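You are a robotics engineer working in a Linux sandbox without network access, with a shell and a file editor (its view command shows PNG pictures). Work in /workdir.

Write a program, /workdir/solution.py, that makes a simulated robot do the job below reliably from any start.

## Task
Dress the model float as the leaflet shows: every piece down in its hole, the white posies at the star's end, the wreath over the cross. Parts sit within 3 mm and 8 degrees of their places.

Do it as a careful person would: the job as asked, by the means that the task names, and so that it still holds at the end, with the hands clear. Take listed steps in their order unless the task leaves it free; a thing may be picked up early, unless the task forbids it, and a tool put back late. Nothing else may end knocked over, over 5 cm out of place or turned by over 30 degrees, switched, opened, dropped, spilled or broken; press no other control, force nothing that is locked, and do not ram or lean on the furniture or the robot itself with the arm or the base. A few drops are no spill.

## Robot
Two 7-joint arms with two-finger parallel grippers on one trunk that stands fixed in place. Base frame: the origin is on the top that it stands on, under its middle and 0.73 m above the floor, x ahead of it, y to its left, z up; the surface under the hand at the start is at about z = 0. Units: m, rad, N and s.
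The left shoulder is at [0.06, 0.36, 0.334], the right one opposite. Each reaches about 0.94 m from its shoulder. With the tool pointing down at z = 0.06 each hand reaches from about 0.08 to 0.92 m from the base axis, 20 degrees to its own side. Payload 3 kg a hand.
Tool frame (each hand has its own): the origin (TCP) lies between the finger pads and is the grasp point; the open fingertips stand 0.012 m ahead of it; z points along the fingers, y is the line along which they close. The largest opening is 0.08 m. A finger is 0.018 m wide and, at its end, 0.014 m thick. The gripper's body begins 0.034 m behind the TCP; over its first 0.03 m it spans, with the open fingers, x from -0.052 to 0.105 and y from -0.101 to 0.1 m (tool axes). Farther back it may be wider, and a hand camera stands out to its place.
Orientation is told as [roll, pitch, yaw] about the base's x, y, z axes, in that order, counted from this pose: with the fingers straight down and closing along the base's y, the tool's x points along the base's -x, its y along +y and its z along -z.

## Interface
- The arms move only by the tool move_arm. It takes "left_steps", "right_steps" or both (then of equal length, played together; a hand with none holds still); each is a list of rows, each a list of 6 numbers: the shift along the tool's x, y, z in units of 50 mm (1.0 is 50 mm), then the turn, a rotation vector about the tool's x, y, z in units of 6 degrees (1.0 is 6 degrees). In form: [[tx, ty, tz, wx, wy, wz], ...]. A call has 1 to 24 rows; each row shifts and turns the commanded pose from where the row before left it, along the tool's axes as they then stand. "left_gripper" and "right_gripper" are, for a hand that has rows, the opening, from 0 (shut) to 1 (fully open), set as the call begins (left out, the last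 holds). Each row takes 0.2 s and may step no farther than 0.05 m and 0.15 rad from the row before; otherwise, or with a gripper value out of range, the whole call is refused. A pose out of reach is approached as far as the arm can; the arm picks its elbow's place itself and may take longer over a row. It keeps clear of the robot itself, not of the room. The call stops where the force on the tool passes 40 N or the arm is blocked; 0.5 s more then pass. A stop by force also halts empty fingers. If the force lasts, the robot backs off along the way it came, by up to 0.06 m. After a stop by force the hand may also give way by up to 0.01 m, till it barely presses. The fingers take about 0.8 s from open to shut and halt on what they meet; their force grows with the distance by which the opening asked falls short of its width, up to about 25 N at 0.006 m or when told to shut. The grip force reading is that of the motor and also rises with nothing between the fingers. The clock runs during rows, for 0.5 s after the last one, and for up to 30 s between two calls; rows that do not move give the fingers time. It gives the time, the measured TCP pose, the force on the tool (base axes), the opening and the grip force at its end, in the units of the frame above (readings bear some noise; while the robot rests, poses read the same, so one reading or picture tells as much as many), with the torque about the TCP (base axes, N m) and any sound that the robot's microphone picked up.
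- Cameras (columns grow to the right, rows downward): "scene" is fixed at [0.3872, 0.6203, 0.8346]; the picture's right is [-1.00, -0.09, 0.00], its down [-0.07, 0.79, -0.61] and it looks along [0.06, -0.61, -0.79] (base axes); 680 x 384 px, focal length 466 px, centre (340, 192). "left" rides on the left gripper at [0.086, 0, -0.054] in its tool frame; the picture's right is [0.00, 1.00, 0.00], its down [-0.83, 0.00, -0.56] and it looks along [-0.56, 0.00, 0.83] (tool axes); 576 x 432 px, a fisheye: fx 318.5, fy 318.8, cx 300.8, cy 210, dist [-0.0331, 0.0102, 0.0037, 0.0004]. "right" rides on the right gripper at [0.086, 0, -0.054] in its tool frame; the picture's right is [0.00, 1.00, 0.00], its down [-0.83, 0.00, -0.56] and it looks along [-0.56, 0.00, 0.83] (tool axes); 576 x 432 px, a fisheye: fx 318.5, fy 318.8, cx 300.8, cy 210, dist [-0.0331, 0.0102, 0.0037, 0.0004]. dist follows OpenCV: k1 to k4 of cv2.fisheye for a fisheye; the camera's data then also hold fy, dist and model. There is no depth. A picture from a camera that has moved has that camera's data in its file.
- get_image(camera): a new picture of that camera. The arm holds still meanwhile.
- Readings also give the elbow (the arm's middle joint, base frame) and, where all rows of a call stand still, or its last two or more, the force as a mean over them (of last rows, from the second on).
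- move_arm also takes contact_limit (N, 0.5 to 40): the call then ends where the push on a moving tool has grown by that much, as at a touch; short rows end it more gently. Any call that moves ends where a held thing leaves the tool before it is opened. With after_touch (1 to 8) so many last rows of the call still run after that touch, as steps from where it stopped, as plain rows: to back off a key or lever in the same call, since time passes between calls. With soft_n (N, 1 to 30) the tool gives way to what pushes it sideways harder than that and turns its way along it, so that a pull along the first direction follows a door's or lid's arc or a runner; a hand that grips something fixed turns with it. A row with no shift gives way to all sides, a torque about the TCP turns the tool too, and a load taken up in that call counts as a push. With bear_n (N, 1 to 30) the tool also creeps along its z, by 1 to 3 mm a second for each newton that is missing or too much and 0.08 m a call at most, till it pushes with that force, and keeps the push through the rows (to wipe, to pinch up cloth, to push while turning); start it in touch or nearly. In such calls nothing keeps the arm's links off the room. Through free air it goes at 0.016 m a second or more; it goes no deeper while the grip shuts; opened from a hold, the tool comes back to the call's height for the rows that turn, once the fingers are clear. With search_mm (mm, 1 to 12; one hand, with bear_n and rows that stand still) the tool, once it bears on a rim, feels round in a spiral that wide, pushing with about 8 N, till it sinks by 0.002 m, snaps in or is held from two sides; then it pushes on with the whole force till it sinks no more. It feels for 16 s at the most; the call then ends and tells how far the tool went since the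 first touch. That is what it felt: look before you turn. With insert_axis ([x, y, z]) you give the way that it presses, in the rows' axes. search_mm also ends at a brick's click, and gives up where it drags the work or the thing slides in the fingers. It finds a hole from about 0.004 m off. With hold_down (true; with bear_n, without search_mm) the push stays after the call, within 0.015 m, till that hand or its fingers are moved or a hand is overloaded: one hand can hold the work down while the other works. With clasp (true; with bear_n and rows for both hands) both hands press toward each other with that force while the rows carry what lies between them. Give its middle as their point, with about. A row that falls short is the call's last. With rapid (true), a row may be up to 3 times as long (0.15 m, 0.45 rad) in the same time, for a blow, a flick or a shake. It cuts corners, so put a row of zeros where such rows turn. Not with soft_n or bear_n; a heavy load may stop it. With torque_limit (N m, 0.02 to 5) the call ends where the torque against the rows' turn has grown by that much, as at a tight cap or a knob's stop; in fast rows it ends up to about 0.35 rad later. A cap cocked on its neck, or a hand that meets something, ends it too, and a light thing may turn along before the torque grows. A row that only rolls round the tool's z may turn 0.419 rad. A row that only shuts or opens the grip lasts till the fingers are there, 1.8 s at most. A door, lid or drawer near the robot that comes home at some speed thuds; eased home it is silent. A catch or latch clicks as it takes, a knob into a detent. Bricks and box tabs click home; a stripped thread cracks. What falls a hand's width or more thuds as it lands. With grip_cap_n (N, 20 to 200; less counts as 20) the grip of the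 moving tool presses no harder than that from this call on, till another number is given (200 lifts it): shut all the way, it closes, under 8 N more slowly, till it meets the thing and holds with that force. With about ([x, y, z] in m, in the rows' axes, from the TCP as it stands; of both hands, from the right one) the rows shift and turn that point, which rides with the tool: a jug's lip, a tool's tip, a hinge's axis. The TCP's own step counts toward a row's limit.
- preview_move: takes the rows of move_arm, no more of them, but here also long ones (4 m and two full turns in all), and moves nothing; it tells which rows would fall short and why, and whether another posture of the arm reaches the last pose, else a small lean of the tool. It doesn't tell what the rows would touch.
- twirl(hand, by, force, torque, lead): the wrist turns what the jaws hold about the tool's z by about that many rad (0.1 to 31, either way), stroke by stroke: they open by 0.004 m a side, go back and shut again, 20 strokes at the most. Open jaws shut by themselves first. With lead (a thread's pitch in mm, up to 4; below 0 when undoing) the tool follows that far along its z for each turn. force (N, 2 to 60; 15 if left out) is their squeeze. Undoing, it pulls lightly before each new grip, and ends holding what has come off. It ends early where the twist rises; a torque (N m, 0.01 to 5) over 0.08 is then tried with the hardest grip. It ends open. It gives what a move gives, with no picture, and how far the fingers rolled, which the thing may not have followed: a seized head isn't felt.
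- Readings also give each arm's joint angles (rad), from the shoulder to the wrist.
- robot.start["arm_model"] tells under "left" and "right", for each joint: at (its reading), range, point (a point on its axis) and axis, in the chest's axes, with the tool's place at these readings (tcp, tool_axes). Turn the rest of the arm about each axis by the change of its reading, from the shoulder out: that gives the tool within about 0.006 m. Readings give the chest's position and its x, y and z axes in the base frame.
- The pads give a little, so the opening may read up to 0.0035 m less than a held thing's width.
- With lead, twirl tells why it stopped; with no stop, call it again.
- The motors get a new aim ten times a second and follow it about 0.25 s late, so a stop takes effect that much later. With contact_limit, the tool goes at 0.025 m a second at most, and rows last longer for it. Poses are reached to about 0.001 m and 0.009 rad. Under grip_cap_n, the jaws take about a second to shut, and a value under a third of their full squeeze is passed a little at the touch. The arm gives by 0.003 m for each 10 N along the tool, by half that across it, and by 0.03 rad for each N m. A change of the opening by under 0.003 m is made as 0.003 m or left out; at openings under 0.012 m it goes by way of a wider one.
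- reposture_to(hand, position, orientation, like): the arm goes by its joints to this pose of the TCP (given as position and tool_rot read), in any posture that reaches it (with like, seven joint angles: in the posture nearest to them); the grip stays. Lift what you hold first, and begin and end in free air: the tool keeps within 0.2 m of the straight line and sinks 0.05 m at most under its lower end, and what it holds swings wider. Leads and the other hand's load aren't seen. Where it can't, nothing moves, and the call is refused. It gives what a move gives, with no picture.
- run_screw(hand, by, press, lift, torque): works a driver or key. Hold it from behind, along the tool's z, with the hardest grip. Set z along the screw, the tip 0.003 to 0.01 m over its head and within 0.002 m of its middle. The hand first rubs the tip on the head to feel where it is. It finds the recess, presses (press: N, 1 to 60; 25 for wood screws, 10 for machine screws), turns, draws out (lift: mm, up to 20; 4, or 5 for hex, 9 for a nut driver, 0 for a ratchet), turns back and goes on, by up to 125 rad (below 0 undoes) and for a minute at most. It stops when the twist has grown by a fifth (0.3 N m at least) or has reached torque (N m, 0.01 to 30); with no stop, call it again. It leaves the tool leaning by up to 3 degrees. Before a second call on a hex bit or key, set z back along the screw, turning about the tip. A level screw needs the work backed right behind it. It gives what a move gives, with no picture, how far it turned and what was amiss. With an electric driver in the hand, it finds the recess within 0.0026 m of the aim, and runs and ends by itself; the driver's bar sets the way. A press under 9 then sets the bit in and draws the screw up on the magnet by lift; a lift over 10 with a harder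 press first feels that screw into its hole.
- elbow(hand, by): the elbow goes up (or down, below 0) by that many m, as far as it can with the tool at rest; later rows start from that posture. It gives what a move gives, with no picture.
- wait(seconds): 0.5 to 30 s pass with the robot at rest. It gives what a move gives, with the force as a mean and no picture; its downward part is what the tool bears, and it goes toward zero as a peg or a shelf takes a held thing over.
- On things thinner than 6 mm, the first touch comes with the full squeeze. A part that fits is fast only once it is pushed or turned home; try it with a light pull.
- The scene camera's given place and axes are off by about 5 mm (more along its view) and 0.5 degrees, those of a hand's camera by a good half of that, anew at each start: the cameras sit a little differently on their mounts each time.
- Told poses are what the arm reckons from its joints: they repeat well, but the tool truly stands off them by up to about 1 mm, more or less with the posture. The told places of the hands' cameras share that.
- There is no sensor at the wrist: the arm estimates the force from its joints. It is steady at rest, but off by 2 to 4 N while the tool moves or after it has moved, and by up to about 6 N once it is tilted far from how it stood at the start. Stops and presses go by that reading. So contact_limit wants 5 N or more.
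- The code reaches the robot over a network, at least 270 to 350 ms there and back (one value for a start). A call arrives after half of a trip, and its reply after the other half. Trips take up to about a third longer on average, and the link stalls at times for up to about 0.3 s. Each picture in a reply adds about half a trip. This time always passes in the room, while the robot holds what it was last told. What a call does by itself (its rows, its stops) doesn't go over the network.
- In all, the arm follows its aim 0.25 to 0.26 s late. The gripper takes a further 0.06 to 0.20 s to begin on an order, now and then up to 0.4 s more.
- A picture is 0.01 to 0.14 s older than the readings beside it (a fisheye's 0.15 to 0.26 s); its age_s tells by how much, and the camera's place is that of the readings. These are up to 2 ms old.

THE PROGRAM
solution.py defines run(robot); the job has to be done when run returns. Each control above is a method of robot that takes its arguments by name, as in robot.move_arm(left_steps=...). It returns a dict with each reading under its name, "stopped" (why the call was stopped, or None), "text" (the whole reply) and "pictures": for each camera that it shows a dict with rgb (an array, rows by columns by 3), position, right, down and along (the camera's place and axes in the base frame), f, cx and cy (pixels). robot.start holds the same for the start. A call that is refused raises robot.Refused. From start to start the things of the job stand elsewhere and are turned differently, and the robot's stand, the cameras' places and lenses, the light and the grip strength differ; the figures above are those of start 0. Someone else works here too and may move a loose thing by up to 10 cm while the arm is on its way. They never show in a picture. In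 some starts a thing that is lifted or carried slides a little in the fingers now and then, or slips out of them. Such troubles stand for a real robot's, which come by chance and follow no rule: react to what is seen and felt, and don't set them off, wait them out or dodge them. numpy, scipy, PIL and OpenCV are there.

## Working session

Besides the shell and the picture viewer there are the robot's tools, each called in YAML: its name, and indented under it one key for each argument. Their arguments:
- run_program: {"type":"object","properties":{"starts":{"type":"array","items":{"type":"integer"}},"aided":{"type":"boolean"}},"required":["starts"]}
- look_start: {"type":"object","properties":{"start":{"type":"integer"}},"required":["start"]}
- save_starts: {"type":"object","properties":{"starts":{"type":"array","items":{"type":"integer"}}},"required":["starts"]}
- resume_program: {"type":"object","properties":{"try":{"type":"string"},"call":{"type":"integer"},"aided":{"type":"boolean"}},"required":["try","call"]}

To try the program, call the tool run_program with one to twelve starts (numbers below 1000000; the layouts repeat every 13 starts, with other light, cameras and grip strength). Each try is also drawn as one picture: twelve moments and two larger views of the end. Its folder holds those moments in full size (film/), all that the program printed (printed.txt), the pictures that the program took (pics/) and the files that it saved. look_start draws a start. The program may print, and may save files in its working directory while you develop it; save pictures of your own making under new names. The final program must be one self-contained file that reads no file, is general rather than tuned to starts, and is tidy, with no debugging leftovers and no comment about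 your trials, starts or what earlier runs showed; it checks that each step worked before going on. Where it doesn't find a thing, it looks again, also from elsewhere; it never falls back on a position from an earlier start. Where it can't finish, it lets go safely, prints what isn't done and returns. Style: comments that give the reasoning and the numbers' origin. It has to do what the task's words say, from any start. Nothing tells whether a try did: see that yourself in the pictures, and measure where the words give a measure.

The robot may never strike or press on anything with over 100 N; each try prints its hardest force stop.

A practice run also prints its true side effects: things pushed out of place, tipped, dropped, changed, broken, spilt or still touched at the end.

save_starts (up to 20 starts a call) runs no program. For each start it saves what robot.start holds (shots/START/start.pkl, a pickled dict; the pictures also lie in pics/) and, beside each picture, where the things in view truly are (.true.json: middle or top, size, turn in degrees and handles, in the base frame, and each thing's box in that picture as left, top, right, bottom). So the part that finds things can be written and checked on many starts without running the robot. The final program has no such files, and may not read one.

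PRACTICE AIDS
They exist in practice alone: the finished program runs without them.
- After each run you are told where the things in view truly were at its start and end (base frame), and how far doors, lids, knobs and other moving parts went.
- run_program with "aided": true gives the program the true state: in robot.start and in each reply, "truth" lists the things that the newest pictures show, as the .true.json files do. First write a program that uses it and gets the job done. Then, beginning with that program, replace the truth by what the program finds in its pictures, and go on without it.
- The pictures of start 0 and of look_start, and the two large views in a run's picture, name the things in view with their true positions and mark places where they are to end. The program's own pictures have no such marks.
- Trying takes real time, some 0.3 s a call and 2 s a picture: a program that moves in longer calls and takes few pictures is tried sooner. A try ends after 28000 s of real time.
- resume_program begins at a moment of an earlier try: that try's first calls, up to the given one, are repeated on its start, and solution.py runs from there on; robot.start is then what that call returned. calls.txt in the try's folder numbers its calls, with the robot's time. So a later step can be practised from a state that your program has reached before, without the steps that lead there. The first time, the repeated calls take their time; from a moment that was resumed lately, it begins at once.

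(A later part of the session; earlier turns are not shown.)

```bash
cd /workdir && cat src/50_arms.py src/48_scene.py
```

```text
# ---------------------------------------------------------------- arms

LINK = 0.058  # the radius of the arm's links and joints


class Arm:
    """One arm with its hand and camera. Both arms share `readings`, the newest reply."""

    # An elbow-up posture with the wrist in the middle of its range, and how much each joint is drawn to it.
    REST = np.array([0, 0, 0, 2.1, 0, 1.1, -0.785])
    PULL = np.array([0.1, 0.2, 0.5, 0.2, 0.5, 0.3, 0.0])

    def __init__(self, robot, side, readings):
        self.robot, self.side, self.readings = robot, side, readings
        self.sign = 1 if side == "left" else -1
        model = robot.start["arm_model"][side]
        chest = pose(readings["chest position"], np.array(readings["chest axes"]).T)
        self.at, self.range = np.array(model["at"]), np.array(model["range"])
        self.points, self.axes = carry(chest, np.array(model["point"])), unit(np.array(model["axis"]) @ chest[:3, :3].T)
        self.tool_at = chest @ pose(model["tcp"], rot(turn_of(np.array(model["tool_axes"]).T)))
        self.mount = np.eye(4)    # how far the camera sits off its place
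        self.calibrated = False
        self.white = np.ones(3)   # the table's colour in this camera
        self.load = None          # the piece in the fingers
        self.other = None

    def reading(self, name):
        return np.array(self.readings[f"{self.side}_{name}"])

    @property
    def tool(self):
        return pose(self.reading("position"), Rotation.from_euler("xyz", self.reading("tool_rot")).as_matrix() @ FINGERS_DOWN)

    @property
    def joints(self):
        return self.reading("joint angles")

    @property
    def width(self):
        return float(self.reading("width"))

    def forward(self, q):
        """For n postures: the tool's poses, and the points and directions of the joints' axes."""
        R, t, points, axes = np.eye(3), np.zeros((len(q), 3)), [], []
        for point, axis, change in zip(self.points, self.axes, (q - self.at).T[:, :, None, None]):
            points.append(R @ point + t)
            axes.append(R @ axis + 0 * t)
            cross = np.cross(np.eye(3), axis)
            R = R @ (np.eye(3) + np.sin(change) * cross + (1 - np.cos(change)) * (cross @ cross))
            t = points[-1] - R @ point
        return pose(t, R) @ self.tool_at, np.stack(points, 1), np.stack(axes, 1)

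    def solve(self, tools, near=None, rounds=30, swivel=0.0):
        """Postures for these tool poses, and how far each stays from a joint's end (below 0: out of reach).

        `swivel` is the third joint's wanted reading, which lays the elbow over to one side.
        """
        rest = self.REST + np.eye(7)[2] * swivel
        if near is None:
            q = np.tile(rest, (len(tools), 1))
            q[:, 0] = self.turn_toward(spot(tools, (0, 0, -0.2))) - swivel
            q[:, 6] += self.twist(self.forward(q)[0], tools)
        else:
            q = np.array(np.broadcast_to(near, (len(tools), 7)))
        low, high = self.range[:, 0] + 0.05, self.range[:, 1] - 0.05
        for left in range(rounds, -1, -1):
            now, points, axes = self.forward(q)
            # A radian counts as 0.3 m; the damping keeps the steps small near a stretched or folded arm.
            miss = np.hstack([tools[:, :3, 3] - now[:, :3, 3], 0.3 * turn_of(tools[:, :3, :3] @ np.swapaxes(now[:, :3, :3], 1, 2))])
            if left == 0:
                break
            slopes = np.concatenate([np.cross(axes, now[:, None, :3, 3] - points), 0.3 * axes], 2)
            drift = (rest - q) * self.PULL * (0.3 if left > 6 else 0)
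            wanted = miss - np.einsum("nij,ni->nj", slopes, drift)
            step = drift + (slopes @ np.linalg.solve(np.swapaxes(slopes, 1, 2) @ slopes + 5e-4 * np.eye(6), wanted[..., None]))[..., 0]
            q = q + step / np.maximum(1, np.abs(step).max(1) / 0.4)[:, None]
            q[:, :6] = np.clip(q[:, :6], low[:6], high[:6])
        if near is None:
            q[:, 6] = (q[:, 6] - self.REST[6] + np.pi) % (2 * np.pi) - np.pi + self.REST[6]
        spare = np.minimum(q - self.range[:, 0], self.range[:, 1] - q).min(1)
        return q, np.where(np.linalg.norm(miss, axis=1) < 1.5 * MM, spare, -1.0)

    def turn_toward(self, points):
        """The first joint's reading at which the arm points at these places."""
        out = points - self.points[0]
        return np.arctan2(out[..., 1], out[..., 0]) * np.sign(self.axes[0, 2])

    def twist(self, now, tools):
        """The last joint's turn that best brings the tool's x axis round to where it is wanted."""
        x = np.einsum("nij,ni->nj", swing(now[:, :3, 2], tools[:, :3, 2]) @ now[:, :3, :3], tools[:, :3, 0])
        return np.arctan2(x[:, 1], x[:, 0]) * np.sign(self.axes[6] @ self.tool_at[:3, 2])

    def balls(self, q):
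        """Centres of balls of radius LINK that cover the arm from the wrist back; the first seven lie below the elbow."""
        tools, p, a = self.forward(q)
        p, a = np.swapaxes(p, 0, 1), np.swapaxes(a, 0, 1)
        along = unit(a[4] * np.sum(a[4] * (p[4] - p[3]), -1, keepdims=True))  # the two arms count this joint opposite ways
        forearm = [p[4] - along * back + a[5] * side for back, side in ((0, 0), (0, 0.072), (0.08, 0.062), (0.16, 0.03), (0.23, 0), (0.3, 0))]
        knuckles = [p[joint] + a[joint] * side * half for joint, half in ((3, 0.055), (1, 0.07)) for side in (-1, 1)]
        return np.stack([spot(tools, (0, 0, -0.22)), *forearm, *knuckles, *(p[1] + (p[2] - p[1]) * share for share in (0.3, 0.55, 0.8))], 1)

    def order(self, control, **arguments):
        try:
            self.readings.update(getattr(self.robot, control)(**arguments))
        except self.robot.Refused as refusal:
            raise Hitch(f"the {self.side} arm's order was refused: {refusal}")
        stopped = self.readings["stopped"]
        if stopped and self.load and "left the tool" in stopped:
            self.readings.update(self.robot.wait(seconds=1))  # the opening tells, once the fingers have shut
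        return stopped

    def follow(self, goals, step=0.045, opening=None, preview=True, **options):
        """Move straight from goal to goal. Gives why the arm was stopped, or None.

        An arm that falls short strays from its way, so the rows are previewed first.
        """
        goals = list(goals)
        if opening is not None:
            options[self.side + "_gripper"] = float(np.clip(opening / OPEN, 0, 1))
        while goals:
            rows, at = [], self.tool  # a call's rows count from where the tool is
            while goals and len(rows) < 24:
                whole = inv(at) @ goals[0]
                count = int(max(np.linalg.norm(whole[:3, 3]) / step, np.linalg.norm(turn_of(whole[:3, :3])) / 0.14)) + 1
                end = between(at, goals[0], 1 / count) if count > 1 else goals.pop(0)
                change, at = inv(at) @ end, end
                rows.append(np.r_[change[:3, 3] / (50 * MM), turn_of(change[:3, :3]) / (6 * DEG)].tolist())
            steps = {self.side + "_steps": rows}
            if preview and "short by" in self.robot.preview_move(**steps)["text"]:
                raise Hitch(f"the {self.side} hand can't get there from its posture")
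            if stopped := self.order("move_arm", **steps, **options):
                return stopped
            if not self.is_at(at, 12 * MM):
                return "it has strayed from its way"
        return None

    def expect_free(self, stopped):
        if stopped:
            raise Trouble(f"the {self.side} hand didn't get to its aim: {stopped}")

    def is_at(self, goal, within):
        miss = inv(goal) @ self.tool
        return np.linalg.norm(miss[:3, 3]) < within and np.linalg.norm(turn_of(miss[:3, :3])) < within / 0.12

    def grip(self, opening):
        self.follow([self.tool], opening=opening, preview=False)

    def withdraw(self, goal, step=0.006):
        """Go back the way that the hand came, slowly, so that a pin or a finger slides out without catching."""
        self.follow([goal], step, preview=False)

    def feel_to(self, goals, step=0.02):
        """Move through the goals till the hand touches something. 6 N is just over the force reading's drift."""
        self.follow(goals, step, contact_limit=6)
        return self.is_at(goals[-1], 3 * MM)

    def feel_for_hole(self):
        """Bear on a rim and feel round it in a spiral, straight down whichever way the hand leans."""
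        self.order("move_arm", **{self.side + "_steps": [[0] * 6] * 3}, bear_n=8, search_mm=4,
                   insert_axis=(-UP @ self.tool[:3, :3]).tolist())

    def turn_joints(self, q):
        """Go to a posture with all joints turning evenly. Rows would let the elbow drift, so they are the second choice."""
        way = self.forward(np.linspace(self.joints, q, 17))[0]
        places = way[:, :3, 3]
        bulge = np.linalg.norm(places - np.linspace(places[0], places[-1], 17), axis=1).max()
        if bulge > 0.15 or places[:, 2].min() < places[[0, -1], 2].min() - 0.04:  # the robot allows 0.2 and 0.05
            self.turn_joints((self.joints + q) / 2)
            self.turn_joints(q)
            return
        try:
            stopped = self.order("reposture_to", hand=self.side, position=places[-1].tolist(), like=q.tolist(),
                                 orientation=Rotation.from_matrix(way[-1, :3, :3] @ FINGERS_DOWN).as_euler("xyz").tolist())
        except Hitch:
            stopped = self.follow(way[1:])
        self.expect_free(stopped)

    def look(self):
        other_hand = Thing("hand", Model(gripper_solids(self.other.width), spacing=None), self.other.tool)
        self.readings.update(self.robot.get_image(camera=self.side))
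        return View(self.readings["pictures"][self.side], self.mount, self.white, self.tool, self.width, [other_hand])

    @property
    def held(self):
        """The load in the base frame."""
        return Thing(self.load.kind, self.load.model, self.tool @ self.load.T)


# ---------------------------------------------------------------- what lies where

class Trouble(Exception):
    """A step didn't go as planned; the message says how. Things may not be where they were seen."""


class Hitch(Trouble):
    """A trouble that left everything where it was."""


class Place:
    """Where a piece is to end, in the float's frame, its step in the leaflet, and the place that carries it."""

    def __init__(self, step, kind, xy, z, on=None):
        self.step, self.kind, self.T, self.on = step, kind, pose(np.array([*xy, z]) * MM), on


def leaflet_order():
    mound = Place(1, "mound", (0, 0), TIER)
    sticks = [Place(2, "candlestick", xy, TIER) for xy in STICK_HOLES]
    cross = Place(6, "cross", (0, 0), TIER + 21, on=mound)  # its foot goes 22 mm into the mound
    return [mound, Place(1, "knocker", SLOT, DECK), *sticks,
            *(Place(3, "white posy" if y < 0 else "pink posy", (x, y), DECK) for x, y in POSY_HOLES),
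            *(Place(4, "lantern", xy, DECK) for xy in LANTERN_HOLES),
            *(Place(5, "taper", xy, TIER + 41, on=stick) for xy, stick in zip(STICK_HOLES, sticks)),
            cross, Place(7, "wreath", (0, 0), TIER + 21 + 92, on=cross)]  # it rests on the crossbar


PLACES = leaflet_order()
# How far a thing may be from where it was seen before: about the error of a view from far off.
SETTLED = np.array([2 * MM, 2 * MM, 1e-6, 1e-6, 1e-6, 1 * DEG])


def overlap(piece, thing):
    """How deep a piece, but for its pin, reaches into another thing."""
    body = piece.model.skin[piece.model.skin[:, 2] > 0]
    return -thing.model.distance(carry(inv(thing.T) @ piece.T, body)).min()


def sits_at(kind, T, goal, within, lean=6 * DEG):
    """Whether a piece at T is within so many metres of the goal, and turned like it; the task allows 8 degrees."""
    miss = inv(turned_like(goal, T, TURNS[kind])) @ T
    return np.linalg.norm(miss[:3, 3]) < within and np.linalg.norm(turn_of(miss[:3, :3])) < lean


class Scene:
    """Everything on the table, as last seen. It begins with the table and the float."""

    def __init__(self, views, arms):
        self.arms, self.stand = arms, Thing("stand", STAND, np.eye(4))
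        self.boards, self.leaflet, self.loose, self.seated = [], None, [], {}
        self.table = Table([Backdrop(view) for view in views])
        self.float = find_fixture([Backdrop(view, self.table, [self.stand]) for view in views[::2]], "float", FLOAT)
        if self.float is None:
            raise Trouble("the float isn't to be seen")

    @property
    def fixtures(self):
        return [thing for thing in (self.stand, self.float, self.leaflet, *self.boards) if thing]

    @property
    def things(self):
        return [*self.fixtures, *self.seated.values(), *self.loose]

    def but(self, thing):
        return [other for other in self.things if other is not thing]

    def around(self, thing, reach=0.12):
        """The other things that could hide a part of this one."""
        return [other for other in self.but(thing)
                if np.linalg.norm(other.centre - thing.centre) < other.model.radius + thing.model.radius + reach]

    def heights(self):
        return table_map(self.things)

    def safe_heights(self):
        """The heights that hold even if a thing has been moved by 10 cm since it was seen."""
        return table_map([]).at_least(self.heights().widened(0.1))

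    def missing(self, kind):
        known = self.things + [arm.load for arm in self.arms if arm.load]
        return sum(place.kind == kind for place in PLACES) - sum(thing.kind == kind for thing in known)

    def lacks(self):
        return any(self.missing(kind) > 0 for kind in MODELS)

    def goal(self, place):
        return self.float.T @ place.T

    def seat(self, place):
        """Note a place as filled. What carries it must be there, too."""
        self.seated[place] = Thing(place.kind, MODELS[place.kind], self.goal(place))
        if place.on:
            self.seat(place.on)

    def could_hold_piece(self, points):
        free = (self.table.inside_by(points) > 5 * MM) & (points[:, 2] > 0) & (points[:, 2] < TALLEST)
        for thing in self.fixtures:
            free &= thing.model.distance(carry(inv(thing.T), points)) > (0 if thing.kind in ("float", "board") else 0.012)
        return free

    def level(self, xy):
        """The height of the face under a place."""
        return max([0.0] + [thing.model.tops(thing.T, xy[None, :2])[0] for thing in (self.float, *self.boards)])

    def fit(self, thing, views, **options):
        fit = Fit(thing.model, thing.T, views, thing.slack, others=self.around(thing), **options)
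        thing.T, thing.support = fit.T, fit.support
        return fit

    def confirm(self, views):
        """Measure the float and the boards anew, as far as they show; what is stuck in them goes along."""
        for thing in (self.float, *self.boards):
            fit = Fit(thing.model, thing.T, views, SETTLED, others=self.around(thing), spreads=(5, 2.5, 1.2))
            if fit.count < 40:
                continue
            if fit.weakest < 0.3 or np.linalg.norm((fit.T - thing.T)[:3, 3]) > 8 * MM:
                raise Trouble(f"the {thing.kind} isn't where it was")
            for piece in (*self.seated.values(), *self.loose):
                if thing.model.distance(spot(inv(thing.T) @ piece.T, (0, 0, -5 * MM))) < 0 and piece.T[2, 2] > 0.99:
                    piece.T = fit.T @ inv(thing.T) @ piece.T
            thing.T = fit.T
        for place, piece in self.seated.items():
            piece.T = self.goal(place)

    def take_stock(self, views, earlier):
        """Find all the rest. From an earlier scene come the float's heading and the places that were filled."""
        backdrops = [Backdrop(view, self.table, self.fixtures) for view in views]
        ends = [self.float.T, self.float.T @ flat_pose(0, 0, 0, np.pi)]
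        if earlier:
            self.float.T = max(ends, key=lambda T: T[:3, 0] @ earlier.float.T[:3, 0])
        else:  # only the star's end has a slot; the other one is bare deck
            slot = np.array([(x, SLOT[1] + y, DECK) for x in (-6, -3, 0, 3, 6) for y in (-1.5, 1.5)]) * MM
            self.float.T = min(ends, key=lambda T: sum(b.likelihood_at(carry(T, slot), "deck") for b in backdrops))
        for _ in range(2):
            if board := find_fixture(backdrops, "board", BOARD):
                self.fit(board, views, spreads=(8, 6, 4, 2, 1))
                self.boards.append(board)
                for backdrop in backdrops:
                    backdrop.paint(board)
        self.leaflet = find_fixture(backdrops, "leaflet", LEAFLET)
        backdrops = [b.with_things([self.leaflet] if self.leaflet else []) for b in backdrops]
        self.keep_seated(earlier.seated if earlier else [], backdrops)
        backdrops = [b.with_things(self.seated.values()) for b in backdrops]
        self.find_pieces(backdrops, [Thing(p.kind, p.model, p.T, p.slack) for p in earlier.loose] if earlier else [])
        return backdrops

    def keep_seated(self, places, backdrops):
        """Take these places as filled, but for those where the pictures clearly show no such piece."""
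        pieces = {place: Thing(place.kind, MODELS[place.kind], self.goal(place)) for place in places}
        bare = [b.with_things(pieces.values()) for b in backdrops]
        for hidden, backdrop in zip(bare, backdrops):
            hidden.known = backdrop.known
        for place, piece in pieces.items():
            _, mean, views = np.ravel(judge(bare, piece.model, piece.T[None]))
            if mean > 0.5 or views < 1:
                self.seat(place)

    def possible(self, guess):
        """Whether a piece can lie so: over the table, resting on something, and not sunk in anything."""
        lowest, around = carry(guess.T, guess.model.corners)[:, 2].min(), self.around(guess, 0)
        deepest = max([overlap(guess, other) for other in around], default=-1)
        return (self.could_hold_piece(guess.centre[None])[0] and lowest > -6 * MM
                and (lowest < 6 * MM or deepest > -6 * MM) and deepest < 5 * MM)

    def rate(self, guess, backdrops):
        """How well a guess at a piece matches in colour and outline once it is fitted."""
        self.fit(guess, [b.view for b in backdrops])
        total, mean, views = np.ravel(judge(backdrops, guess.model, guess.T[None]))
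        # With three more freedoms a leaning pose always matches a little better.
        return (mean > 1 and views > 1.2 and self.possible(guess)) * total * guess.support * (1 if guess.slack is FLAT else 0.85)

    def find_pieces(self, backdrops, guesses=()):
        """Add the missing pieces that the views show: first the guesses and those in holes, then those anywhere."""
        guesses = [*guesses, *(Thing(p.kind, MODELS[p.kind], self.goal(p)) for p in PLACES if p not in self.seated)]
        for board, hole in itertools.product(self.boards, BOARD_HOLES):
            guesses += [Thing(kind, model, board.T @ pose(np.array([*hole, BOARD_TOP]) * MM)) for kind, model in MODELS.items()]
        self.accept([(guess, facing(backdrops, guess.centre, 5)) for guess in guesses], backdrops, 1.5, 0.5)
        for least in (1.7, 1.0):
            guesses = []
            for material, kinds in TELLTALES.items():
                kinds = [kind for kind in kinds if self.missing(kind) > 0]
                for seed in unexplained(backdrops, material, self.could_hold_piece) if kinds else []:
                    seeing = facing(backdrops, seed, 5)
                    guesses += [(guess, seeing) for kind in kinds
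                                for guess in guesses_around(seeing, kind, material, seed, self.level(seed)) if self.possible(guess)]
            self.accept(guesses, backdrops, least, 0.33)
        for piece, place in itertools.product(list(self.loose), PLACES):
            if piece.kind == place.kind and sits_at(place.kind, piece.T, self.goal(place), 4 * MM):
                self.loose.remove(piece)
                self.seat(place)

    def hiding_places(self, backdrops):
        """Where a missing piece is likeliest: where its colours show unexplained, then where the table showed least."""
        places = [seed for material, kinds in TELLTALES.items() if any(self.missing(kind) > 0 for kind in kinds)
                  for seed in unexplained(backdrops, material, self.could_hold_piece)]
        cells = np.mgrid[-0.1:0.95:0.02, -0.7:0.7:0.02, 0:1].reshape(3, -1).T
        cells[:, 2] = 0.012 - table_map(self.fixtures).room(cells, 0)
        cells = cells[self.could_hold_piece(cells) & (cells[:, 2] < 0.15) & (self.table.inside_by(cells) > 0.03)]
        seen = sum(b.gain_at(cells, 0, 0)[1] for b in backdrops) + RANDOM.uniform(0, 2, len(cells))
        # Pieces that fall come to rest near the float and the boards as a rule.
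        seen += 10 * table_map([self.float, *self.boards]).apart(cells, 0.01)
        places = places[:3] + list(cells[np.argsort(seen)])
        kept = []
        while places and len(kept) < 6:
            kept.append(places[0])
            places = [place for place in places if np.linalg.norm(place - kept[-1]) > 0.12]
        return kept

    def accept(self, guesses, backdrops, least_gain, least_support):
        """Take the clearest guess against its rivals, let it explain its pixels away, and go on with the next."""
        while guesses := self.ranked(guesses, least_gain):
            leader, seeing = guesses[0]
            rivals = [guess for guess, _ in guesses if np.linalg.norm(guess.centre - leader.centre) < 0.025]
            guesses = [pair for pair in guesses if pair[0] not in rivals]
            best, best_rate = None, 0
            for count, guess in enumerate(rivals[:30]):
                # A true pose has over 0.6 of its outline on edges as a rule; a false one that has the right colours, 0.4.
                if count >= 4 and best and best.support > 0.6:
                    break
                rate = self.rate(guess, seeing)
                if rate > best_rate and guess.support > least_support:
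                    best, best_rate = guess, rate
            if best:
                if best.kind == "wreath" and best.T[2, 2] < 0:  # both its faces are alike
                    best.T = best.T @ pose(2 * best.model.centre, rot((np.pi, 0, 0)))
                self.loose.append(best)
                for backdrop in backdrops:
                    backdrop.paint(best)

    def ranked(self, guesses, least):
        """The guesses that are still open and explain enough, the best first and each only once."""
        scored, kept = [], []
        for guess, seeing in guesses:
            if self.missing(guess.kind) > 0 and all(np.linalg.norm(guess.centre - p.centre) > 0.012 for p in self.loose):
                total, mean, _ = np.ravel(judge(seeing, guess.model, guess.T[None]))
                if mean > least:
                    scored.append((total / len(seeing) * (1 if guess.slack is FLAT else 0.8), guess, seeing))
        for _, guess, seeing in sorted(scored, key=lambda entry: -entry[0]):
            if not any(guess.kind == other.kind and guess.slack is other.slack and guess.T[:3, 2] @ other.T[:3, 2] > 0.97
                       and np.linalg.norm(guess.centre - other.centre) < 3 * MM
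                       and not (TURNS[guess.kind] and abs(guess.T[:3, 0] @ other.T[:3, 0]) < 0.97) for other, _ in kept):
                kept.append((guess, seeing))
        return kept
```

```bash
cd /workdir && cat src/10_geometry.py src/20_models.py | head -330
```

```text
"""Dress the model float in the order of its leaflet.

The hand cameras find the float, the two boards and every piece by fitting
solid models of them to the pictures. Each piece is taken with a grip that
clears its neighbours, passed to the other hand if it lay on its side, measured
in the fingers, pushed into its hole and looked at again.

Lengths are metres, except in the models, which are written in millimetres.
A pose is a 4 x 4 matrix.
"""
import contextlib
import copy
import itertools

import cv2
import numpy as np
from scipy.spatial import ConvexHull
from scipy.spatial.transform import Rotation

MM = 0.001
DEG = np.pi / 180
UP = np.array([0.0, 0.0, 1.0])
OPEN = 0.08  # the largest opening
RANDOM = np.random.default_rng(0)
FINGERS_DOWN = np.diag([-1.0, 1.0, -1.0])  # the tool's axes at roll = pitch = yaw = 0


# ---------------------------------------------------------------- poses

def rot(vector):
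    return Rotation.from_rotvec(vector).as_matrix()


def turn_of(matrix):
    return Rotation.from_matrix(matrix).as_rotvec()


def unit(v):
    return v / (np.linalg.norm(v, axis=-1, keepdims=True) + 1e-12)


def pose(place=(0, 0, 0), axes=np.eye(3)):
    """One pose, or a stack of them if places or axes come as stacks."""
    place, axes = np.asarray(place, float), np.asarray(axes, float)
    out = np.zeros(np.broadcast_shapes(place.shape[:-1], axes.shape[:-2]) + (4, 4))
    out[..., :3, :3], out[..., :3, 3], out[..., 3, 3] = axes, place, 1
    return out


def flat_pose(x, y, z, yaw):
    return pose((x, y, z), rot(UP * yaw))


def inv(T):
    axes = np.swapaxes(T[..., :3, :3], -1, -2)
    return pose(-(axes @ T[..., :3, 3:])[..., 0], axes)


def carry(T, points):
    """The points, given in the frame T, in the frame that T is given in."""
    return points @ np.swapaxes(T[..., :3, :3], -1, -2) + T[..., None, :3, 3]


def spot(T, point):
    return T[..., :3, :3] @ np.asarray(point, float) + T[..., :3, 3]


def shifted(T, by):
    return pose(by) @ T


def raised(T, by):
    return shifted(T, UP * by)


def angle(a, b):
    return np.arccos(np.clip(np.sum(unit(a) * unit(b), axis=-1), -1, 1))


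def swing(a, b):
    """The shortest rotation that brings direction a onto direction b."""
    return rot(unit(np.cross(a, b + np.array([1e-6, 2e-6, 0]))) * angle(a, b)[..., None])


def turned_like(goal, T, turns):
    """The goal, spun about its z as near to T as a thing with so many like turns (0: a round one) allows."""
    change = inv(goal) @ T
    spin = np.arctan2(change[1, 0] - change[0, 1], change[0, 0] + change[1, 1])
    return goal @ flat_pose(0, 0, 0, np.round(spin * turns / (2 * np.pi)) * 2 * np.pi / turns if turns else spin)


def between(A, B, share):
    turn = rot(turn_of(B[:3, :3] @ A[:3, :3].T) * share)
    return pose(A[:3, 3] + share * (B[:3, 3] - A[:3, 3]), turn @ A[:3, :3])


# ---------------------------------------------------------------- solid models

# Each material's colour in hand camera pictures, as logarithms relative to the table's colour:
# the means of red/green, blue/green and brightness, their spreads, and the slopes of
# red/green with blue/green, red/green with brightness and blue/green with brightness.
COLOURS = {
    "table": (-0.01, 0.00, -0.10, 0.019, 0.024, 0.36, 0.11, 0.00, 0.05),
    "floor": (0.22, -0.11, 0.02, 0.021, 0.032, 0.24, -0.18, -0.04, 0.16),
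    "board": (0.37, -0.24, -0.42, 0.026, 0.036, 0.32, -0.10, -0.05, 0.04),
    "deck": (0.49, -0.22, -0.59, 0.029, 0.077, 0.28, -0.41, -0.02, 0.24),
    "tier": (0.26, -0.36, -0.10, 0.019, 0.045, 0.25, -0.10, -0.03, 0.16),
    "band": (0.35, -0.70, -0.71, 0.037, 0.149, 0.34, -0.17, -0.10, 0.51),
    "skirt": (0.76, 0.12, -1.32, 0.069, 0.055, 0.27, 0.41, -0.13, 0.15),
    "hole": (0.44, -0.61, -1.62, 0.141, 0.437, 0.53, -0.10, -0.16, -0.12),
    "gold": (0.35, -0.75, -0.55, 0.058, 0.209, 0.38, -0.13, -0.13, 0.38),
    "amber": (0.50, -0.68, -0.69, 0.038, 0.311, 0.27, -0.19, -0.03, 0.70),
    "pink": (0.75, 0.38, -0.29, 0.040, 0.047, 0.32, 0.97, -0.16, 0.08),
    "white": (0.13, 0.07, 0.05, 0.028, 0.033, 0.34, -0.20, -0.04, 0.10),
    "silver": (0.13, 0.06, -0.10, 0.033, 0.040, 0.40, -0.20, -0.04, 0.10),
    "leaf": (0.10, 0.00, -1.00, 0.150, 0.100, 0.40, 0.00, 0.00, 0.00),
    "wax": (0.20, -0.16, -0.04, 0.027, 0.030, 0.31, -0.10, -0.11, 0.14),
    "red": (1.20, 0.18, -0.75, 0.063, 0.035, 0.30, 0.82, -0.15, 0.10),
    "yellow": (0.33, -0.94, -0.41, 0.022, 0.120, 0.28, -0.04, -0.06, 0.30),
    "walnut": (0.45, -0.19, -1.09, 0.059, 0.114, 0.33, -0.55, -0.04, 0.30),
}
MATERIAL = {name: i for i, name in enumerate([*COLOURS, "paper", "robot", "anything"])}
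# How far (mm) petals, studs, facets and fringes stand off the models' outlines; other materials are true to 0.3 mm.
ROUGHNESS = {"red": 1.0, "pink": 1.0, "white": 0.8, "leaf": 1.0, "yellow": 0.6, "amber": 0.8, "skirt": 2.5}


def box(material, x, y, z):
    """x and y are ranges or half widths, z is a range."""
    x, y = [(-v, v) if np.isscalar(v) else v for v in (x, y)]
    return material, np.array(list(itertools.product(x, y, z)), float)


def lathe(material, profile, at=(0, 0), sides=16):
    """A convex turned body from its (height, radius) outline."""
    a = np.arange(sides) * 2 * np.pi / sides
    grow = 2 / (1 + np.cos(np.pi / sides))  # the polygon straddles the true circle
    return material, np.array([(at[0] + grow * r * c, at[1] + grow * r * s, z)
                               for z, r in profile for c, s in zip(np.cos(a), np.sin(a))])


def loft(material, layers):
    """A convex body through rectangles, each (height, half x, half y)."""
    return material, np.array([(*corner, z) for z, x, y in layers for corner in four(x, y)], float)


def four(x, y):
    return [(sx * x, sy * y) for sy in (-1, 1) for sx in (-1, 1)]


def round_hole(x, y, z, radius):
    """A hole is drawn as a dark skin on the face that it is in."""
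    return lathe("hole", [(z - 0.02, radius), (z + 0.02, radius)], (x, y), 12)


def square_hole(x, y, z, half_x, half_y):
    return box("hole", (x - half_x, x + half_x), (y - half_y, y + half_y), (z - 0.02, z + 0.02))


def all_round(count):
    """Directions spread evenly over a sphere, along a golden-angle spiral."""
    z, a = np.linspace(-1, 1, count), np.arange(count) * 2.39996
    return np.stack([np.sqrt(1 - z * z) * np.cos(a), np.sqrt(1 - z * z) * np.sin(a), z], 1)


SIDES = all_round(90)


class Model:
    """A thing made of convex solids. With a spacing (mm), it also gets the points that finding it needs."""

    def __init__(self, solids, spacing=4):
        planes, starts, edges, facets = [], [], [], []
        for index, (material, corners) in enumerate(solids):
            hull = ConvexHull(corners * MM)
            starts.append(sum(len(p) for p in planes))
            planes.append(np.unique(hull.equations.round(7), axis=0))
            for face, (triangle, others) in enumerate(zip(hull.simplices, hull.neighbors)):
                normal = hull.equations[face, :3]
                facets.append((*hull.points[triangle], normal, [index] * 3))
                for k, other in enumerate(others):
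                    if face < other and normal @ hull.equations[other, :3] < 0.99999:
                        edges.append((*hull.points[np.delete(triangle, k)], normal, hull.equations[other, :3],
                                      [ROUGHNESS.get(material, 0.3) * MM] * 3))
        self.planes, self.starts, self.edges = np.vstack(planes), np.array(starts), np.array(edges)
        self.materials = np.array([MATERIAL[name] for name, _ in solids])
        self.corners = np.vstack([corners for _, corners in solids]) * MM
        self.centre = (self.corners.min(0) + self.corners.max(0)) / 2
        self.radius = np.linalg.norm(self.corners - self.centre, axis=1).max()
        if spacing:
            self.sample_skin(np.array(facets, float), 240 if self.radius < 0.1 else 2000)
            self.sample_edges(spacing * MM)
            self.find_rests()

    def sample_skin(self, facets, count):
        """Points spread evenly over the outer skin, and the area that each shows toward each of SIDES."""
        random = np.random.default_rng(0)
        area = np.linalg.norm(np.cross(facets[:, 1] - facets[:, 0], facets[:, 2] - facets[:, 0]), axis=1) / 2
        chosen = facets[random.choice(len(facets), 4 * count, p=area / area.sum())]
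        points = np.einsum("ni,nij->nj", random.dirichlet(np.ones(3), len(chosen)), chosen[:, :3])
        outer = self.distance(points + chosen[:, 3] * 0.1 * MM) > 0
        self.skin, chosen = points[outer][:count], chosen[outer][:count]
        self.skin_materials = self.materials[chosen[:, 4, 0].astype(int)]
        self.shown = np.maximum(SIDES @ chosen[:, 3].T, 0) * area.sum() * outer.mean() / count
        for shown, side in zip(self.shown, SIDES):
            eye = self.centre + side * 8 * self.radius
            shown *= self.cast(np.eye(4), eye, unit(self.skin - eye))[0] > np.linalg.norm(self.skin - eye, axis=1) - MM

    def sample_edges(self, spacing):
        """Points along the edges, for clearances; of those in one cell the outermost stays."""
        points = np.vstack([np.linspace(a, b, int(np.linalg.norm(b - a) / spacing) + 2) for a, b in self.edges[:, :2]])
        points = points[np.argsort(-np.linalg.norm(points - self.centre, axis=1))]
        points = points[self.distance(points) > -0.3 * MM]
        self.cloud = points[np.unique(np.floor(points / spacing), axis=0, return_index=True)[1]]

    def find_rests(self):
        """The poses in which it can lie on a level face with its centre over the origin; the first is in a hole."""
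        faces, weight = ConvexHull(self.corners).equations, self.skin.mean(0) * (0, 0, 1)
        height = -(faces[:, :3] @ weight + faces[:, 3])
        feet = weight + faces[:, :3] * height[:, None]
        stable = np.flatnonzero((feet @ faces[:, :3].T + faces[:, 3]).max(1) < 1e-6)
        alike = np.round(np.stack([faces[stable, 2] * 20, height[stable] / MM / 2], 1))
        faces = faces[stable[np.unique(alike, axis=0, return_index=True)[1]]]
        rests = pose(np.outer(-faces[:, 3], UP), swing(faces[:, :3], -UP))
        self.rests = np.concatenate([np.eye(4)[None], shifted(rests, spot(rests, self.centre) * (-1, -1, 0))])

    def distance(self, points):
        """At most the distance from the model; below zero inside it."""
        outside = points @ self.planes[:, :3].T + self.planes[:, 3]
        return np.maximum.reduceat(outside, self.starts, axis=-1).min(-1)

    def tops(self, T, xy):
        """The model's highest point over each place, -inf where it isn't."""
        normals = self.planes[:, :3] @ T[:3, :3].T
        slope = np.where(np.abs(normals[:, 2]) < 1e-6, 1e-6, normals[:, 2])
        meet = (-(xy @ normals[:, :2].T + self.planes[:, 3] - normals @ T[:3, 3]) / slope).astype(np.float32)
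        top = np.minimum.reduceat(np.where(slope > 0, meet, np.inf), self.starts, axis=1)
        bottom = np.maximum.reduceat(np.where(slope < 0, meet, -np.inf), self.starts, axis=1)
        return np.where(top >= bottom, top, -np.inf).max(1)

    def cast(self, T, origin, rays):
        """How far each ray goes till it meets the model at pose T, and the material there."""
        origin, rays = spot(inv(T), origin), rays @ T[:3, :3]
        depth, material = np.full(len(rays), np.inf), np.full(len(rays), -1)
        to_centre = self.centre - origin
        near = np.flatnonzero((rays @ to_centre) ** 2 > to_centre @ to_centre - self.radius ** 2)
        height = (self.planes[:, :3] @ origin + self.planes[:, 3]).astype(np.float32)
        for part in np.array_split(near, 1 + len(near) * len(height) // 400000):
            slope = (rays[part] @ self.planes[:, :3].T + 1e-12).astype(np.float32)
            meet = -height / slope
            enter = np.maximum.reduceat(np.where(slope < 0, meet, -np.inf), self.starts, axis=1)
            leave = np.minimum.reduceat(np.where(slope > 0, meet, np.inf), self.starts, axis=1)
            enter[(enter > leave) | (enter < 0)] = np.inf
            depth[part], material[part] = enter.min(1), self.materials[enter.argmin(1)]
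        return depth, np.where(np.isfinite(depth), material, -1)


# All sizes are the kit's own, measured from hand camera pictures of its parts.
# The float's frame lies on the table under its middle; the star's end, which
# has the knocker's slot, is at -y.
DECK, TIER, BOARD_TOP, MOUND = 80, 108, 20, 29
LANTERN_HOLES, POSY_HOLES, STICK_HOLES, SLOT = four(83, 127), four(83, 46), four(34, 72), (0, -127)
FLOAT = Model(
    [box("skirt", 102, 147, (0, 58)), box("band", 105, 150, (58, DECK - 0.3)), box("deck", 105, 150, (DECK - 0.3, DECK)),
     box("band", 56, 95, (DECK, TIER - 0.3)), box("tier", 56, 95, (TIER - 0.3, TIER)),
     square_hole(0, 0, TIER, 9.5, 9.5), square_hole(*SLOT, DECK, 9.5, 4.5)]
    + [round_hole(x, y, DECK, 4.8) for x, y in LANTERN_HOLES + POSY_HOLES]
    + [round_hole(x, y, TIER, 4.8) for x, y in STICK_HOLES], spacing=6)
BOARD = Model([box("board", 90, 140, (0, BOARD_TOP))], spacing=6)
BOARD_HOLES = [(x, y) for x in (-62, 0, 62) for y in (-102, -34, 34, 102)]
# The leaflet, an A3 card, leans back by 30 degrees over its folded foot; its frame lies in the middle of the fold.
LEAFLET = Model([("paper", np.array([(x, y, z) for x in (-212, 212) for y, z in ((0, 0), (150, 260), (153, 258), (3, 0))], float)),
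                 box("paper", 212, (0, 190), (0, 1))], spacing=8)
# The robot's own fixed parts in the base frame: the trunk's post with its foot and plate, and the arms' feet.
STAND_SOLIDS = [lathe("robot", [(0, 50), (60, 50)], (10, 3)), box("robot", (-65, 65), 35, (60, 130)),
                lathe("robot", [(130, 26), (900, 26)])] + [solid for y in (-360, 360) for solid in (
                    box("robot", (-60, 80), (y - 92, y + 92), (0, 25)), box("robot", (-90, 60), (y - 70, y + 70), (25, 110)),
                    lathe("robot", [(0, 73), (30, 73), (140, 58)], (60, y)), lathe("robot", [(140, 58), (390, 58)], (60, y)))]
STAND = Model(STAND_SOLIDS, spacing=None)

# A piece's frame has z along its axis and its origin where it rests on the
# face that it is stuck into; its pin is below that.
PIN = [(-12, 2.5), (-10, 4), (0, 4)]


def posy(colour):
    return Model([lathe("silver", PIN), lathe(colour, [(0, 10.7), (3, 10.7), (8, 6)]),
                  lathe(colour, [(8, 6), (13, 11), (26, 11), (30, 8.5)]), lathe(colour, [(30, 8.5), (35, 11.5)]),
                  lathe("leaf", [(35, 12), (37, 12)]), lathe(colour, [(37, 11.5), (40, 14), (46, 14), (48.5, 10)]),
                  lathe(colour, [(48.5, 8), (51, 9.5), (55, 9), (58.5, 4)])])


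MODELS = {
    "mound": Model([box("board", 8.8, 8.8, (-12, 0)),
                    lathe("red", [(0, 26.2), (6, 26.8), (12, 26.1), (18, 24.9), (24, 20.1), (MOUND, 14.3)], sides=20),
                    square_hole(0, 0, MOUND, 6.4, 6.4)]),
    "knocker": Model([box("gold", 8.8, 3.8, (-12, 0)), box("walnut", 21, 9, (0, 5)),
                      loft("gold", [(5, 18.3, 6), (13, 18.3, 6), (15.5, 14.5, 6), (18.4, 7, 6)]),
                      loft("gold", [(18.4, 7, 6), (25, 6.5, 6), (28, 3.5, 6)])]),
    "candlestick": Model([lathe("gold", PIN), lathe("gold", [(0, 11.6), (4, 11.6), (9, 4.5)]),
                          lathe("gold", [(9, 4.5), (12, 7.4), (18, 4)]),
                          lathe("gold", [(18, 4), (23.4, 9.3), (40, 9.3)]), round_hole(0, 0, 40, 7.1)]),
    "white posy": posy("white"),
    "pink posy": posy("pink"),
    "lantern": Model([lathe("silver", PIN), lathe("silver", [(0, 12), (3, 12), (9, 4.5)]),
                      lathe("silver", [(9, 4.5), (20, 4.5)]), lathe("silver", [(20, 4.5), (24.7, 12.8), (27, 12.8)]),
                      lathe("amber", [(27, 12.3), (56, 12.3)]), lathe("silver", [(56, 14.2), (61, 14.2), (71, 2.3)]),
                      lathe("silver", [(71, 2), (75, 3.2), (79, 0.6)], sides=8)]),
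    "taper": Model([lathe("wax", [(-14, 4.3), (-12, 6), (43.5, 6), (45.5, 4)])]),
    "cross": Model([box("walnut", 6, 6, (-14, 112)), box("walnut", 49, 6, (80, 92)),
                    loft("gold", [(111, 6.5, 6.5), (118, 6.5, 6.5), (126, 2, 2)])]
                   + [box("gold", (s * 49, s * 54), 6.5, (79.5, 92.5)) for s in (-1, 1)]
                   + [box("white", (s * 28, s * 40), 7, (80, 93)) for s in (-1, 1)]
                   + [box("white", (s * 28, s * 40.5), (t * 6, t * 7), (35, 80)) for s, t in four(1, 1)]),
    "wreath": Model([lathe("yellow", [(0, 15.3), (14, 15.3)]), lathe("yellow", [(3, 15), (5.5, 19.2), (8.5, 19.2), (11, 15)]),
                     round_hole(0, 0, 0, 9.4), round_hole(0, 0, 14, 9.4)]),
}

TURNS = {kind: {"mound": 4, "knocker": 2, "cross": 2}.get(kind, 0) for kind in MODELS}  # like turns in a circle; 0: round
```

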